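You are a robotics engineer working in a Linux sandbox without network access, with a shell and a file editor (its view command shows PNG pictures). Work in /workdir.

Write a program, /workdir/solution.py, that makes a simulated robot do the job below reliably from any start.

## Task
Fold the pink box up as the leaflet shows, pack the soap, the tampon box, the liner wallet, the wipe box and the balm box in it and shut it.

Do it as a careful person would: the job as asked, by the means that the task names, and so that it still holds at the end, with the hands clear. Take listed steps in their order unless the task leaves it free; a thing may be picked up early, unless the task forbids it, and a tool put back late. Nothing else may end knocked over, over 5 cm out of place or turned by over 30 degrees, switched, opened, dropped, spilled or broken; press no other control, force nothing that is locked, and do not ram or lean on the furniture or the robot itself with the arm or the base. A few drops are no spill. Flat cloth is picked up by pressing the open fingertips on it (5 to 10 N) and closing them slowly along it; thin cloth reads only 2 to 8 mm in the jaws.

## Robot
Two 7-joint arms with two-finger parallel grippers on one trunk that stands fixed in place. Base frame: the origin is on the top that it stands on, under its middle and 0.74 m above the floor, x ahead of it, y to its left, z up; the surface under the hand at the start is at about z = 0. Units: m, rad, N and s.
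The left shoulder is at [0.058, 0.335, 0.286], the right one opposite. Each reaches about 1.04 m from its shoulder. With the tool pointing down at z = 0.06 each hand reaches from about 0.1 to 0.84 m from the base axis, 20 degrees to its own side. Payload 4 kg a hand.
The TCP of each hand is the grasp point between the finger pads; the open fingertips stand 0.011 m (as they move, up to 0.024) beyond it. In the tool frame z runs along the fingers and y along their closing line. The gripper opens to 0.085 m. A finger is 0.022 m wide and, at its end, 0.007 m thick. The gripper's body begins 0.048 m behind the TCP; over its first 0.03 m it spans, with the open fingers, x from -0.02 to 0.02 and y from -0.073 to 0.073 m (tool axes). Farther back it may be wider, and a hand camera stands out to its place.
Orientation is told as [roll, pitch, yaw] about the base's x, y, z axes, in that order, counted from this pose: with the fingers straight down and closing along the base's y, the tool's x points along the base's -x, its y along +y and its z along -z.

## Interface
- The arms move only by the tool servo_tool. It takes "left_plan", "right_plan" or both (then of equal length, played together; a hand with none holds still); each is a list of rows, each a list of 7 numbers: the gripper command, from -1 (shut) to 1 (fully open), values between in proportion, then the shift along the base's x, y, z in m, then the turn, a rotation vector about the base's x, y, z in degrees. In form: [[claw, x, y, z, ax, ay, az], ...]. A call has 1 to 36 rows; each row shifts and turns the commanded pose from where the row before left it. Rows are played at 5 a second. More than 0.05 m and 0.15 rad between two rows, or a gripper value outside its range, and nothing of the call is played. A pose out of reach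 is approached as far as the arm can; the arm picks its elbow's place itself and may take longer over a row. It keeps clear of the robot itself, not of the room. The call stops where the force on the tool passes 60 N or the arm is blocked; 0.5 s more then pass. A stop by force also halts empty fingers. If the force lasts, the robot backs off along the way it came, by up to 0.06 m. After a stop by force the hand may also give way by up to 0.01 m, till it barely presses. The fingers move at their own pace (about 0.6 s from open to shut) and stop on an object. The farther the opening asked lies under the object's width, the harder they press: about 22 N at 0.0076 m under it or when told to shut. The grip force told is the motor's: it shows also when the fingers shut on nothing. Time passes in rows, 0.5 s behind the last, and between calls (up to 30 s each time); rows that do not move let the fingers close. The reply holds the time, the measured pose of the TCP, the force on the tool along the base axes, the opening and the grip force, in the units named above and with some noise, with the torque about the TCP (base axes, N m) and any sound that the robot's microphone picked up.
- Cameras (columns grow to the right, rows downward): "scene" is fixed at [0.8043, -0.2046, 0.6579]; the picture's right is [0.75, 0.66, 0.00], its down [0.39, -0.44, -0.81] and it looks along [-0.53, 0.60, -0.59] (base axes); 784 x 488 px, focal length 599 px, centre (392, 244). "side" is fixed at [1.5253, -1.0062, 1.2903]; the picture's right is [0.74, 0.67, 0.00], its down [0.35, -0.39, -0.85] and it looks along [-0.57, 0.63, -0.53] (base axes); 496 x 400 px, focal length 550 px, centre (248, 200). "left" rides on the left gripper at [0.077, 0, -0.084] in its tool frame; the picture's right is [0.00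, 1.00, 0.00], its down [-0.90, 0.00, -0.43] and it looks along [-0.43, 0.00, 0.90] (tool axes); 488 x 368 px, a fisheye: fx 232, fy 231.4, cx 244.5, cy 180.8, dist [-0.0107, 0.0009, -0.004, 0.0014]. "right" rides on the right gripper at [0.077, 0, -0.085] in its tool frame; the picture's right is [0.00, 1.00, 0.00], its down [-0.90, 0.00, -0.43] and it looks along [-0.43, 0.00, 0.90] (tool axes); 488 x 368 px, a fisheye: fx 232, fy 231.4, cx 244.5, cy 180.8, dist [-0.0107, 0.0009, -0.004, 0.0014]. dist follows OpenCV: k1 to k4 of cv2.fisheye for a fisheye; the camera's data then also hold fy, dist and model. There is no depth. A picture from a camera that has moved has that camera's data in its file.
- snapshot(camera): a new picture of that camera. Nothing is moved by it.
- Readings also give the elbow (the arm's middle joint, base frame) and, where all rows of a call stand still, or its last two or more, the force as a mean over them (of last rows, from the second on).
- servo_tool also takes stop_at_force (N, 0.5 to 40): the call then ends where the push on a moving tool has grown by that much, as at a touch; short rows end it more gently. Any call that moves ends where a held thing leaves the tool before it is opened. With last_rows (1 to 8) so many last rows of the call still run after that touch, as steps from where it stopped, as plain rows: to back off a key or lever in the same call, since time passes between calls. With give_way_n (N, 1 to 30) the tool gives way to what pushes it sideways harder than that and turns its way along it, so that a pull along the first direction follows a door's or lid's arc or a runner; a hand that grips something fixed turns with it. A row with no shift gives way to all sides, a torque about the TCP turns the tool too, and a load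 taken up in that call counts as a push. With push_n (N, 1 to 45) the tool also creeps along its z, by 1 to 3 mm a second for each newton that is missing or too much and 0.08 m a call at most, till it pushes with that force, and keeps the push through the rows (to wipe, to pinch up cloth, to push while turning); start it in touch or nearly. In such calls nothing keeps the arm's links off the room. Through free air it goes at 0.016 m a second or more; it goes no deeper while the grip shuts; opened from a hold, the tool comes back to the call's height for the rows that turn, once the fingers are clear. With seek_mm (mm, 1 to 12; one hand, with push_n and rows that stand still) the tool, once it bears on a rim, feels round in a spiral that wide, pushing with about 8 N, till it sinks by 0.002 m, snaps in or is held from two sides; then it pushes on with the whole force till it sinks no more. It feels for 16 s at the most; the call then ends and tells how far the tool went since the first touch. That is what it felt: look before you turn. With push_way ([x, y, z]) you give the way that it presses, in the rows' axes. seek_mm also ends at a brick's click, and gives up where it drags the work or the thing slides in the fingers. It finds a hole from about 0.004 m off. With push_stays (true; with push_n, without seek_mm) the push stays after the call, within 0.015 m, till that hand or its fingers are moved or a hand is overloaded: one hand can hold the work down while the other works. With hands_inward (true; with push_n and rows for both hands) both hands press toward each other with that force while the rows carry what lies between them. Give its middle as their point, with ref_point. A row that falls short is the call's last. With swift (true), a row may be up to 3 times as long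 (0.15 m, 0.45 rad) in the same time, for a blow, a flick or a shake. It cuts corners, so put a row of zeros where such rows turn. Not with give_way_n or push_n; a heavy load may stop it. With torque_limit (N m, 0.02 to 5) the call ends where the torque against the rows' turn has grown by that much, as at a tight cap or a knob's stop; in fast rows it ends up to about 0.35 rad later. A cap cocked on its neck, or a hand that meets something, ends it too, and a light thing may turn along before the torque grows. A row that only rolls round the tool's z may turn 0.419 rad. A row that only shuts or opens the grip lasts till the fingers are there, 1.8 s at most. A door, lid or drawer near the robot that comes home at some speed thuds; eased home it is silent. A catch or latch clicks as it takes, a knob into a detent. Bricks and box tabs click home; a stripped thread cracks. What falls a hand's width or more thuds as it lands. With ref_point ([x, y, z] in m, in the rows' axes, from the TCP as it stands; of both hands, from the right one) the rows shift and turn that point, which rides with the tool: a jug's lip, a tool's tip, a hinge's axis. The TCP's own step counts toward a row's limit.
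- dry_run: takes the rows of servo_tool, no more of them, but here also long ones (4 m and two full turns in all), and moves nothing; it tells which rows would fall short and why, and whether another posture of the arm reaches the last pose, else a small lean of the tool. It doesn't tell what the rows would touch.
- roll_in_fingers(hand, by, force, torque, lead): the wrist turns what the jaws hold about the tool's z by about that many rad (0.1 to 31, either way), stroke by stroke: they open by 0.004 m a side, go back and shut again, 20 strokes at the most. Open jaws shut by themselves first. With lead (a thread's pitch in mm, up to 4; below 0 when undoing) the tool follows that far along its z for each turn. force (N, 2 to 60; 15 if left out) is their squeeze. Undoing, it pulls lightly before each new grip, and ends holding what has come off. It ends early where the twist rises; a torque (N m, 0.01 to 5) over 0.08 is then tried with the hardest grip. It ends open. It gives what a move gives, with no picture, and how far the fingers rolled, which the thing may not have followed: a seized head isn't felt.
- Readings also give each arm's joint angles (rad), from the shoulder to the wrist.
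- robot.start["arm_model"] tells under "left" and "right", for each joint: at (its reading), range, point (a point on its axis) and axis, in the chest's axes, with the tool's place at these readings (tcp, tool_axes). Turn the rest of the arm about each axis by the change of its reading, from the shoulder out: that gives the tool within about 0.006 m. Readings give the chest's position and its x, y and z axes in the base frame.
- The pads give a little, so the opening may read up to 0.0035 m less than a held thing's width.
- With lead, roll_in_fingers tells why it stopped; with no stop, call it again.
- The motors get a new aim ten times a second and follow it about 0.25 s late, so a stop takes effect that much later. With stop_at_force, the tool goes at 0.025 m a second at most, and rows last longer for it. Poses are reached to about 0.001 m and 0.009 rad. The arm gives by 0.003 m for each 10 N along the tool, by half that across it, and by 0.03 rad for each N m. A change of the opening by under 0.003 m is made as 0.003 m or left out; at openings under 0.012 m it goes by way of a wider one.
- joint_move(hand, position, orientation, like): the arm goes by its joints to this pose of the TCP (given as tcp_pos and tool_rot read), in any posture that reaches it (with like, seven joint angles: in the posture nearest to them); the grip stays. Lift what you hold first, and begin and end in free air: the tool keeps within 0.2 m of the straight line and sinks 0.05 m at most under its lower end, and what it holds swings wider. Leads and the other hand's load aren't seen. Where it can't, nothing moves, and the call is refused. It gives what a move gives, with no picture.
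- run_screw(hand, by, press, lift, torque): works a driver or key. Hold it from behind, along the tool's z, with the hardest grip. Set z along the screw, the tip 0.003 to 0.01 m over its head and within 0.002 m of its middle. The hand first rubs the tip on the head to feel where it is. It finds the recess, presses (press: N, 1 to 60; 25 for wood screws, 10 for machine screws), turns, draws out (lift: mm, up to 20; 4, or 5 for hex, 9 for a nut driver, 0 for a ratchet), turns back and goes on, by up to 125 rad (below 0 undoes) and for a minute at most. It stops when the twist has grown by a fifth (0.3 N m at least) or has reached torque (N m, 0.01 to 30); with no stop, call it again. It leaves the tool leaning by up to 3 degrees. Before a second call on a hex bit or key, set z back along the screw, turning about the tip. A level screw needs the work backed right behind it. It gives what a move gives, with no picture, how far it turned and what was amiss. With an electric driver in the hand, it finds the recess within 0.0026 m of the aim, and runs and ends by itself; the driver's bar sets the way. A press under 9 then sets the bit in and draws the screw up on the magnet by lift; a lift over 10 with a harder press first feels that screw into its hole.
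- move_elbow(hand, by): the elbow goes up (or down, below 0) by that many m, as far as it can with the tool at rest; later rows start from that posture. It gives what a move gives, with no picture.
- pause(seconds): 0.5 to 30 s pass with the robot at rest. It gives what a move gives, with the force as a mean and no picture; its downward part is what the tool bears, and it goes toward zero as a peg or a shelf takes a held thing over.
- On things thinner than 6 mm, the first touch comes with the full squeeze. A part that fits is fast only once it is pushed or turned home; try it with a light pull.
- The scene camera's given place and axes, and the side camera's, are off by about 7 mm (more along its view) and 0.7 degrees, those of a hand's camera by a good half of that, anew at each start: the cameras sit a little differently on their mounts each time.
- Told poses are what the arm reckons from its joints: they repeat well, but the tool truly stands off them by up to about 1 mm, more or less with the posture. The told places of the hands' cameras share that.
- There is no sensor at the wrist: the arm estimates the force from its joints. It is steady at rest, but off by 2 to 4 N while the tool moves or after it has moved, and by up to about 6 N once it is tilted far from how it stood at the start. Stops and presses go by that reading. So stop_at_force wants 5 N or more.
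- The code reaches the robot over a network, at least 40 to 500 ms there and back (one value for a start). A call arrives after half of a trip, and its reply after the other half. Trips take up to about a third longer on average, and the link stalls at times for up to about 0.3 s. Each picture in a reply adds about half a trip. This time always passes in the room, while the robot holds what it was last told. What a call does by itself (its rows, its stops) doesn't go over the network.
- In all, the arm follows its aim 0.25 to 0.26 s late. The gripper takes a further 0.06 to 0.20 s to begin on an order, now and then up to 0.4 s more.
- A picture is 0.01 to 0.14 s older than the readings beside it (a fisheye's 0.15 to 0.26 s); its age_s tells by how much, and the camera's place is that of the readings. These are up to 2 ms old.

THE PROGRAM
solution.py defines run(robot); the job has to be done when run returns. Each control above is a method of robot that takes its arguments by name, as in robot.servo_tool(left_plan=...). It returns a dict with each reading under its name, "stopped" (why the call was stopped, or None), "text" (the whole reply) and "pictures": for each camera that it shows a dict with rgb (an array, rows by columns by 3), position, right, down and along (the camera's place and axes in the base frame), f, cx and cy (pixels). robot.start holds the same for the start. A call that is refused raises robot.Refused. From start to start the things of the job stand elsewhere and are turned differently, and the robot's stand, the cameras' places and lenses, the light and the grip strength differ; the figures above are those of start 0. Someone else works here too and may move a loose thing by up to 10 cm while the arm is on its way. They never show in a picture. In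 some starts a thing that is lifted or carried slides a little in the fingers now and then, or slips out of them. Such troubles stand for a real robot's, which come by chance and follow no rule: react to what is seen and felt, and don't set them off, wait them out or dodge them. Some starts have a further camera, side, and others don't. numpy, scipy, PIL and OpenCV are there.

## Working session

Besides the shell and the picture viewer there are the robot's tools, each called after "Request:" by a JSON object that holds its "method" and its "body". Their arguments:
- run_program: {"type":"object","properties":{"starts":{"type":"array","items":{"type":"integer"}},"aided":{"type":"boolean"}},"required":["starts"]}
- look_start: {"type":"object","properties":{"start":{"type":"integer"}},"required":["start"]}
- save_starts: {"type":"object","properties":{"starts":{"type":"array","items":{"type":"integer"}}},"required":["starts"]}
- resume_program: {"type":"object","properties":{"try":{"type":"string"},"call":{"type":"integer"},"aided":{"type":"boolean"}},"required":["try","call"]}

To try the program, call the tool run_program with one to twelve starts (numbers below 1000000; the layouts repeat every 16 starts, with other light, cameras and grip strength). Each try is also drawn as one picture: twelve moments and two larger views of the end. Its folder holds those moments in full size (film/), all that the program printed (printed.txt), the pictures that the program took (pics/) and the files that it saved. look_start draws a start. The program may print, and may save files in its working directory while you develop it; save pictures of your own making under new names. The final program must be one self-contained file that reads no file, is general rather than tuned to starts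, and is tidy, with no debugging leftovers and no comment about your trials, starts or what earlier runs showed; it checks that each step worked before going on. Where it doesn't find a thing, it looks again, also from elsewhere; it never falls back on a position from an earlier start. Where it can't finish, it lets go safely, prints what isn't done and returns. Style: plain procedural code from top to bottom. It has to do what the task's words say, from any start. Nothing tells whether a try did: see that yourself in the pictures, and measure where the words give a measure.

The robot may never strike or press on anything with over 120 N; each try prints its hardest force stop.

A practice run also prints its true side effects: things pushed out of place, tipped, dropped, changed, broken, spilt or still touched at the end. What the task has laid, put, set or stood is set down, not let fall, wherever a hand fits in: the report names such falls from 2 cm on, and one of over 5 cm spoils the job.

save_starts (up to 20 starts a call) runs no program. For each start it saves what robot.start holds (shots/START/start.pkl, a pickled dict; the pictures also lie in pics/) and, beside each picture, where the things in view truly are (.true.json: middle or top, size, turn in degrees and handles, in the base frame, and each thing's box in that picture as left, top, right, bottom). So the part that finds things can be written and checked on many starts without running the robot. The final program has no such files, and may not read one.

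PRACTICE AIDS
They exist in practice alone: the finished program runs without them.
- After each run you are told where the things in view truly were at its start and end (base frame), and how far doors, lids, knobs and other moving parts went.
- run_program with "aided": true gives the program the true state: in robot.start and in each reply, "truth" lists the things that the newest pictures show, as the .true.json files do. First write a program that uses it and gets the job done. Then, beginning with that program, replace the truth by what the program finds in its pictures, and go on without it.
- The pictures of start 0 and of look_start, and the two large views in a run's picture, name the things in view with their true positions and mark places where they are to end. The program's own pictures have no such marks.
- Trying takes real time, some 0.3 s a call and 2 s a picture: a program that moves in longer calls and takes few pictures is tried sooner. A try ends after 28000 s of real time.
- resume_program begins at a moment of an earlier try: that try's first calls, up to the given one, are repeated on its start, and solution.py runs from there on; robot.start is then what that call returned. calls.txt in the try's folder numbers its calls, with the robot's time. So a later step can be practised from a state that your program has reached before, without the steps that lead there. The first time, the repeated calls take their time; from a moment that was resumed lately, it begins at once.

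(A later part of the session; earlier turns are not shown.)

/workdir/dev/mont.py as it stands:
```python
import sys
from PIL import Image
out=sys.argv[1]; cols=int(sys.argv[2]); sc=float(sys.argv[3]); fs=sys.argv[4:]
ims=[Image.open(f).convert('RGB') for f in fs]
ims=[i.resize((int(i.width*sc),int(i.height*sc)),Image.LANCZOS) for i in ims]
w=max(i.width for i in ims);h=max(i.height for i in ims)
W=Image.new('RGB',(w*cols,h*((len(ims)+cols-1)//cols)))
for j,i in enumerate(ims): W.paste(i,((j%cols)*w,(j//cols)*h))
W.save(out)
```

```bash
cd /workdir && sed -n 845,1045p solution.py; a=runs/051_start1015/pics; b=runs/051_start1017/pics; c=runs/051_start1019/pics; d=runs/051_start1022/pics; e=runs/051_start1013/pics; python3 dev/mont.py /tmp/slips51.png 4 0.9 $a/024_right.png $a/031_right.png $a/157_right.png $a/162_right.png $a/167_right.png $a/177_left.png $a/183_left.png $a/187_left.png $b/015_right.png $b/021_right.png $b/176_left.png $b/182_left.png $b/186_left.png $c/146_right.png $c/151_right.png $c/156_right.png $d/024_right.png $d/030_right.png $e/044_right.png $e/050_right.png
```

```text
def holds(hand, width):
    return -5.5 < gap(hand) - width < 3.5


def pick_up(hand, name, heading, lean, width):
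    """Take a thing and lift it just over the others; False if it is not in the jaws."""
    around = grip_pose(state["things"][name], heading, lean, width + 16)
    around[6] += 2 * np.clip(clearance(finger_points(around), name, around[2]) + 5, -4, 0)
    move(hand, around + 55 * UP)
    move(hand, around, speed=90)
    if play():
        move(hand, [here(hand, opening=width - 10)] * 3)
        play()
        if holds(hand, width):
            move(hand, here(hand) + 33 * UP, speed=120)
            return play(carrying=True) and holds(hand, width)
    move(hand, [here(hand, opening=around[6])] * 3)
    play()
    return False


def put_down(hand, width, target, beside):
    """Lower the held thing beside the target, slide it there and let go."""
    move(hand, [beside + 2 * UP, target], speed=80)
    arrived = play(carrying=True) and holds(hand, width)
    move(hand, [here(hand, opening=width + 5)] * 3)
    move(hand, here(hand, z=90))
    return arrived


def over_walls(hand, target):
    """Queue the carrying of a thing to above the target: low, and higher only at the box."""
    path = np.linspace(here(hand), target, 21)
    high = np.all(abs(to_box(path[:, :2]) - (0, 90)) < (205, 255), axis=1)
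    high &= state["box"].get("front wall", 0) > 45
    tallest = max(thing["size"][2] for thing in state["things"].values())
    path[:, 2] = target[2] + np.where(high, 68, tallest + 7)
    steps = np.flatnonzero(high[1:] != high[:-1])
    for index in sorted({0, *steps, *(steps + 1), 20}):
        travel(hand, path[index])


def carry(hand, name, grip, target, offset=(0, 0)):
    """Take a thing and set it down at a pose; if that fails, find out where it is."""
    width = grip[2]
    home = grip_pose(state["things"][name], *grip[:2], target[6])
    beside = target + np.r_[offset, 0, 0, 0, 0, 0]
    if pick_up(hand, name, *grip):
        over_walls(hand, beside)
        if play(carrying=True) and holds(hand, width):
            if put_down(hand, width, target, beside):
                return True
        elif holds(hand, width):
            over_walls(hand, home)
            put_down(hand, width, home, home)
    elif holds(hand, width):
        put_down(hand, width, home, home)
    move(hand, [here(hand, z=90), here(hand, z=170, opening=OPEN)])
    seen = find_thing([picture(hand)], name)
    if seen and seen["match"] > 0.6:
        state["things"][name] = seen
    else:
        search(name)
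    return False


def set_aside(hand, name, grip):
    """Lay a thing flat on a free place beside the work area, where it is easy to take."""
    thing, (heading, lean, width) = state["things"][name], grip
    up = thing_axes(thing)[:, 2]
    a, b, c = SIZE[name]
    tilt = bearing((up[2], up[:2] @ toward(heading))) + 90 * (thing["size"][2] != c)
    righted = lean - np.clip(lean - tilt, -50, max(lean, 20))
    z = (((a + b - width) * abs(sin(tilt - righted)) + c * abs(cos(tilt - righted))) / 2
         + (grip_pose(thing, *grip)[2] - thing["z"]) * cos(righted))
    options = []
    for rank, place in enumerate(SIDINGS[hand]):
        for quarters in range(3):
            facing = 90 * hand * (1 - quarters)
            moved = level_thing(name, place, facing + 90 * (width == a))
            target = grip_pose(moved, facing, lean - righted, width + 16)
            if not strain(hand, target):
                retake = grip_pose(moved, moved["yaw"], 0, b + 16)
                room = clearance(np.vstack([footprint(moved), finger_points(target),
                                            finger_points(retake)]), name)
                cost = rank + quarters / 4 + 20 * abs(cos(moved["yaw"])) - 10 * min(room, 6)
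                options.append((cost, target, moved))
    if not options:
        raise RuntimeError("there is no place for the %s within reach" % name)
    _, target, moved = min(options, key=lambda option: option[0])
    target[2], target[6] = z, width - 10
    done = carry(hand, name, grip, target)
    if done:
        state["things"][name] = moved
    return done


def in_the_way():
    """The things that lie where the box is to be folded, or across the right hand's sidings."""
    return [thing for thing in state["things"].values()
            if footprint(thing)[:, 1].min() < WORK_HALF_WIDTH
            and np.linalg.norm(SIDINGS[RIGHT] - place_of(thing), axis=1).min() > 15]


def clear_work_area():
    for _ in range(12):
        if in_the_way():
            name = min(in_the_way(), key=lambda thing: thing["y"])["name"]
            hand, grip = approach(name)
            set_aside(hand, name, grip)
            continue
        rise(90)
        move(RIGHT, (320, -110, 220, -90, 0, 0, OPEN))
        view = picture(RIGHT)
        for name in SIZE:
            seen = find_thing([view], name)
            if seen and seen["match"] > 0.75 and hand_for(seen) == RIGHT:
                state["things"][name] = seen
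        if not in_the_way():
            return
    raise RuntimeError("the work area could not be cleared")


def is_packed(thing):
    """Whether a thing lies flat on the box's floor, in its own place."""
    miss = to_box(place_of(thing)) - SLOT[thing["name"]][0]
    return (lies_flat(thing) and thing["z"] < 24 and np.all(abs(miss) < 7)
            and abs(to_box(footprint(thing))[:, 0]).max() < 100
            and abs(wrap(thing["yaw"] - frame_yaw(), 180)) < 12)


def pack(hand, name, grip):
    """Put a thing in its place in the box; False unless it is felt and seen to lie there."""
    (slot, offset), (_, lean, width) = SLOT[name], grip
    packed = level_thing(name, to_base(slot), frame_yaw(), ground=3)
    target = grip_pose(packed, frame_yaw() - 90 + 90 * hand, lean, width - 10)
    if not carry(hand, name, grip, target, turned(offset, frame_yaw())):
        return False
    came_down = reading(hand, "ft_force")[2] < 8
    move(hand, pose(hand, (hand * slot[0] - 45, 0, 130), opening=OPEN))
    view = picture(hand)
    seen = locate(view, ()) and find_thing([view], name)
    state["things"][name] = seen or packed
    return came_down and bool(seen) and seen["match"] > 0.78 and is_packed(seen)


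def place_open_box():
    """Look at the open box, and draw it to its place if it stands elsewhere."""
    for _ in range(4):
        look(LEFT, "back wall", "flap", y=30)
        if box_is_at(X_PRESS):
            return
        centre_box()
    raise RuntimeError("the open box could not be drawn to its place")


def pack_things():
    """Pack the things in their order.

    One that has fallen in or against the box is laid aside first; then the box
    and the things in it are checked again.
    """
    state["box"].update({"floor": 0, "back wall": 14, "lid": 3})
    place_open_box()
    waiting, disturbed = list(SIZE), False
    for _ in range(50):
        rise(90)
        move_both(rest_pose)
        if not waiting:
            return
        name = waiting[0]
        hand, grip = approach(name)
        thing = state["things"][name]
        if is_packed(thing):
            waiting.remove(name)
        elif at_box(thing):
            disturbed = True
            if not set_aside(hand, name, grip):
                look(hand, y=30)
        elif disturbed:
            place_open_box()
            waiting, disturbed = list(SIZE), False
        elif not lies_flat(thing) or grip[2] != SIZE[name][1] or abs(grip[1]) > 15:
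            set_aside(hand, name, grip)
        elif pack(hand, name, grip):
            waiting.remove(name)
        else:
            look(hand, y=30)
    raise RuntimeError("the things could not all be put in their places")


# -------------------------------------------------------------- the carton

# How far ahead of the robot the box's middle lies: with the inner wall's edge
# past the table's edge, with the front wall on the table, and with the lid in reach.
X_ROLL, X_PRESS, X_LID = 385, 372, 400
TOE, HEEL = (-75.5, 0), (74, 1.5)  # the floor's front and back edge, as (Y, Z)
```

View /tmp/slips51.png

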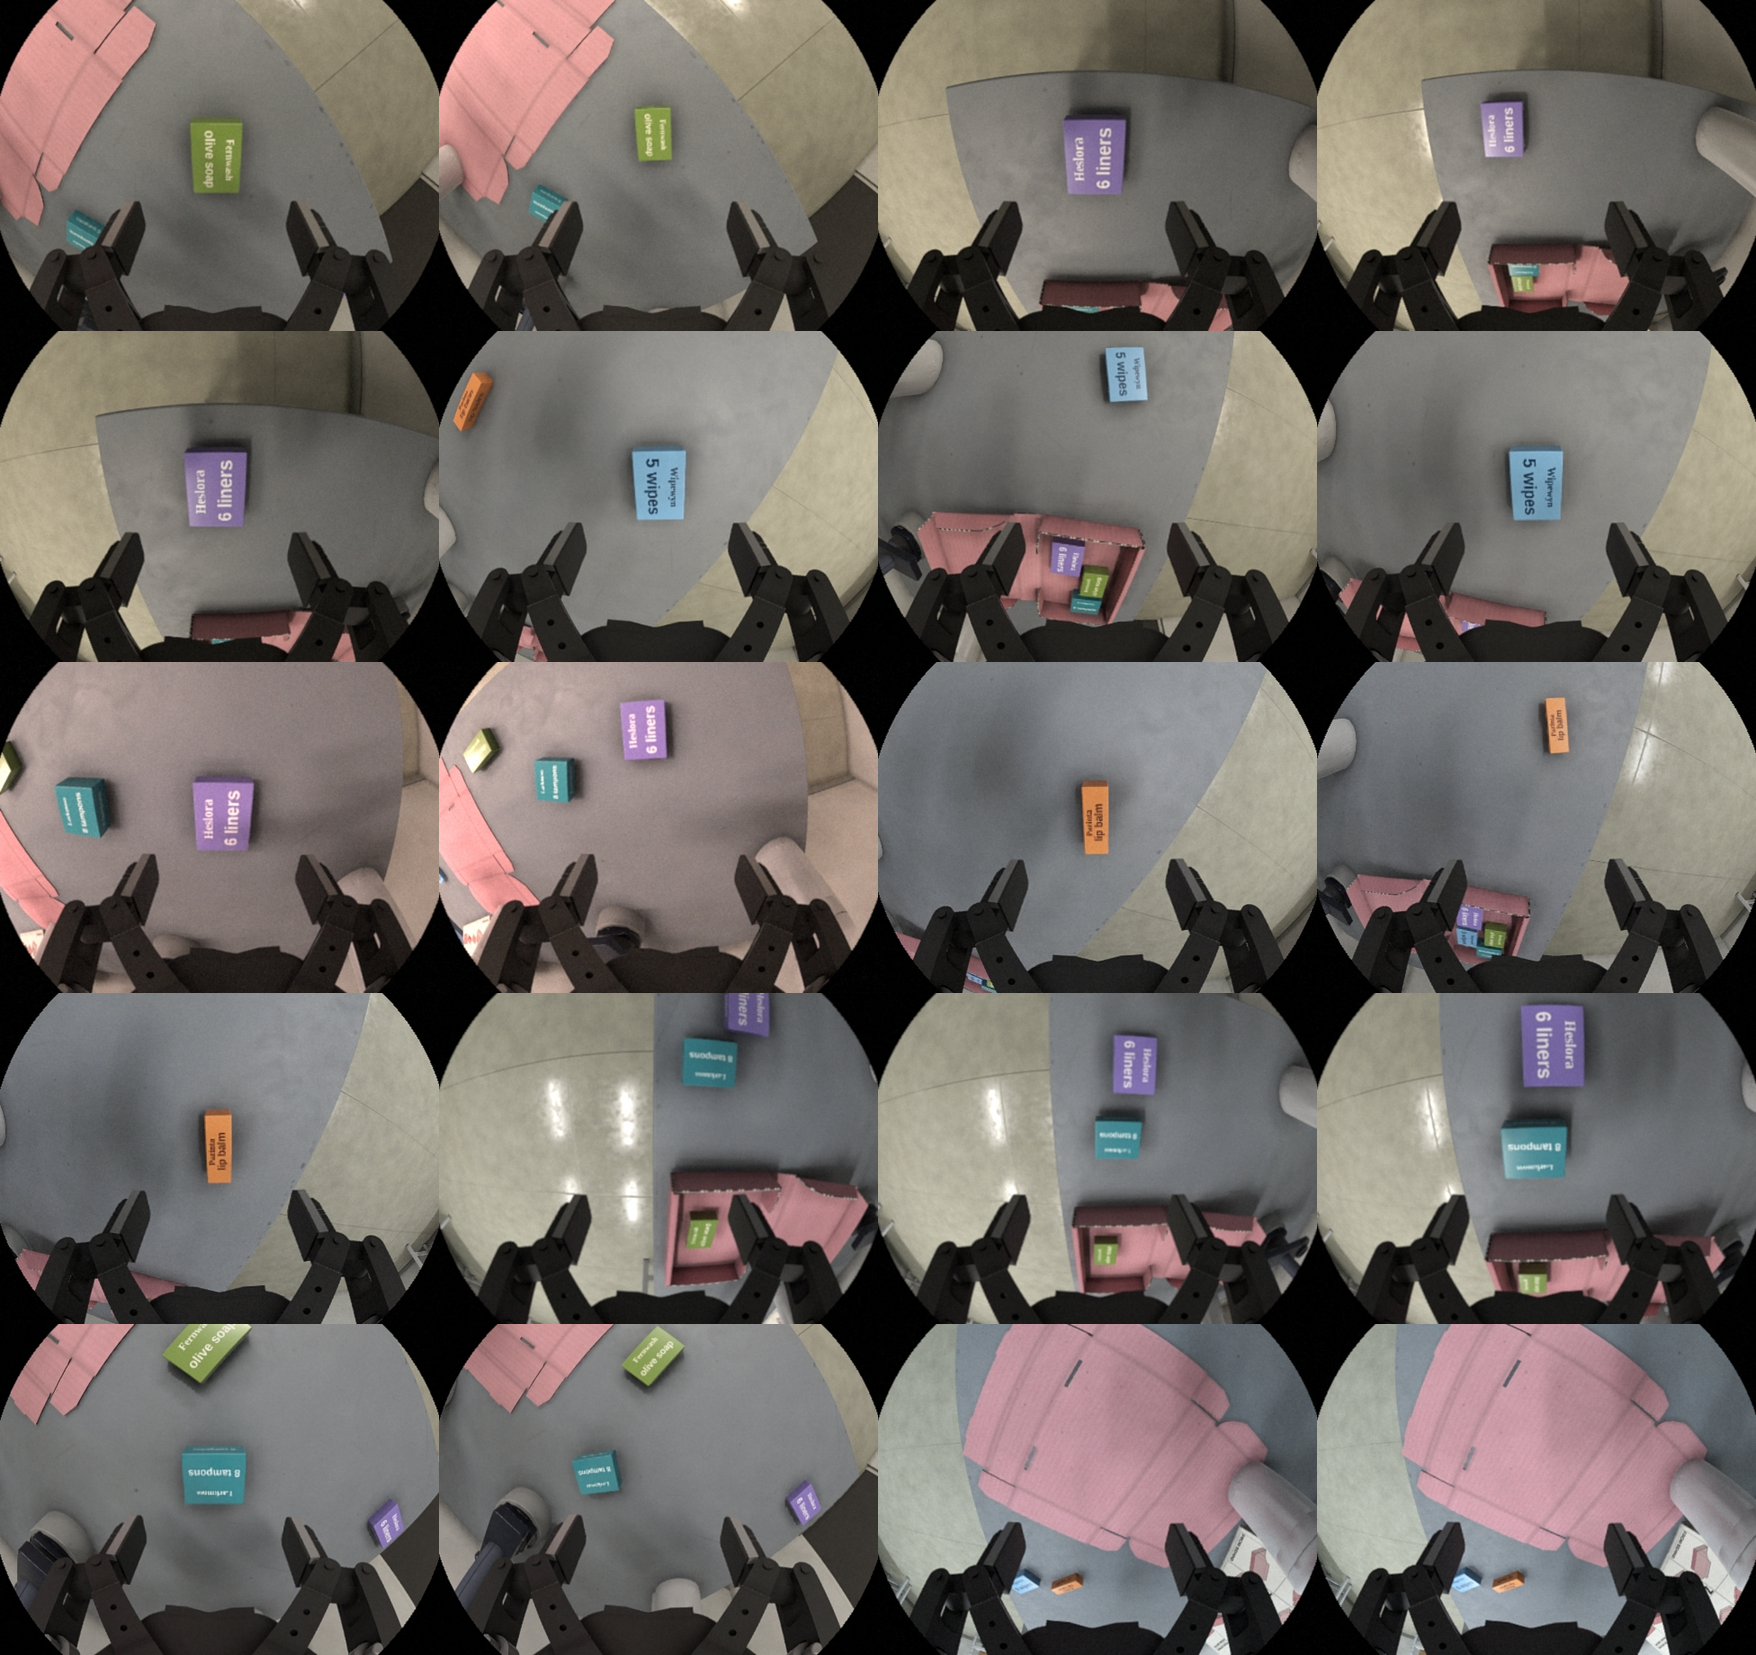

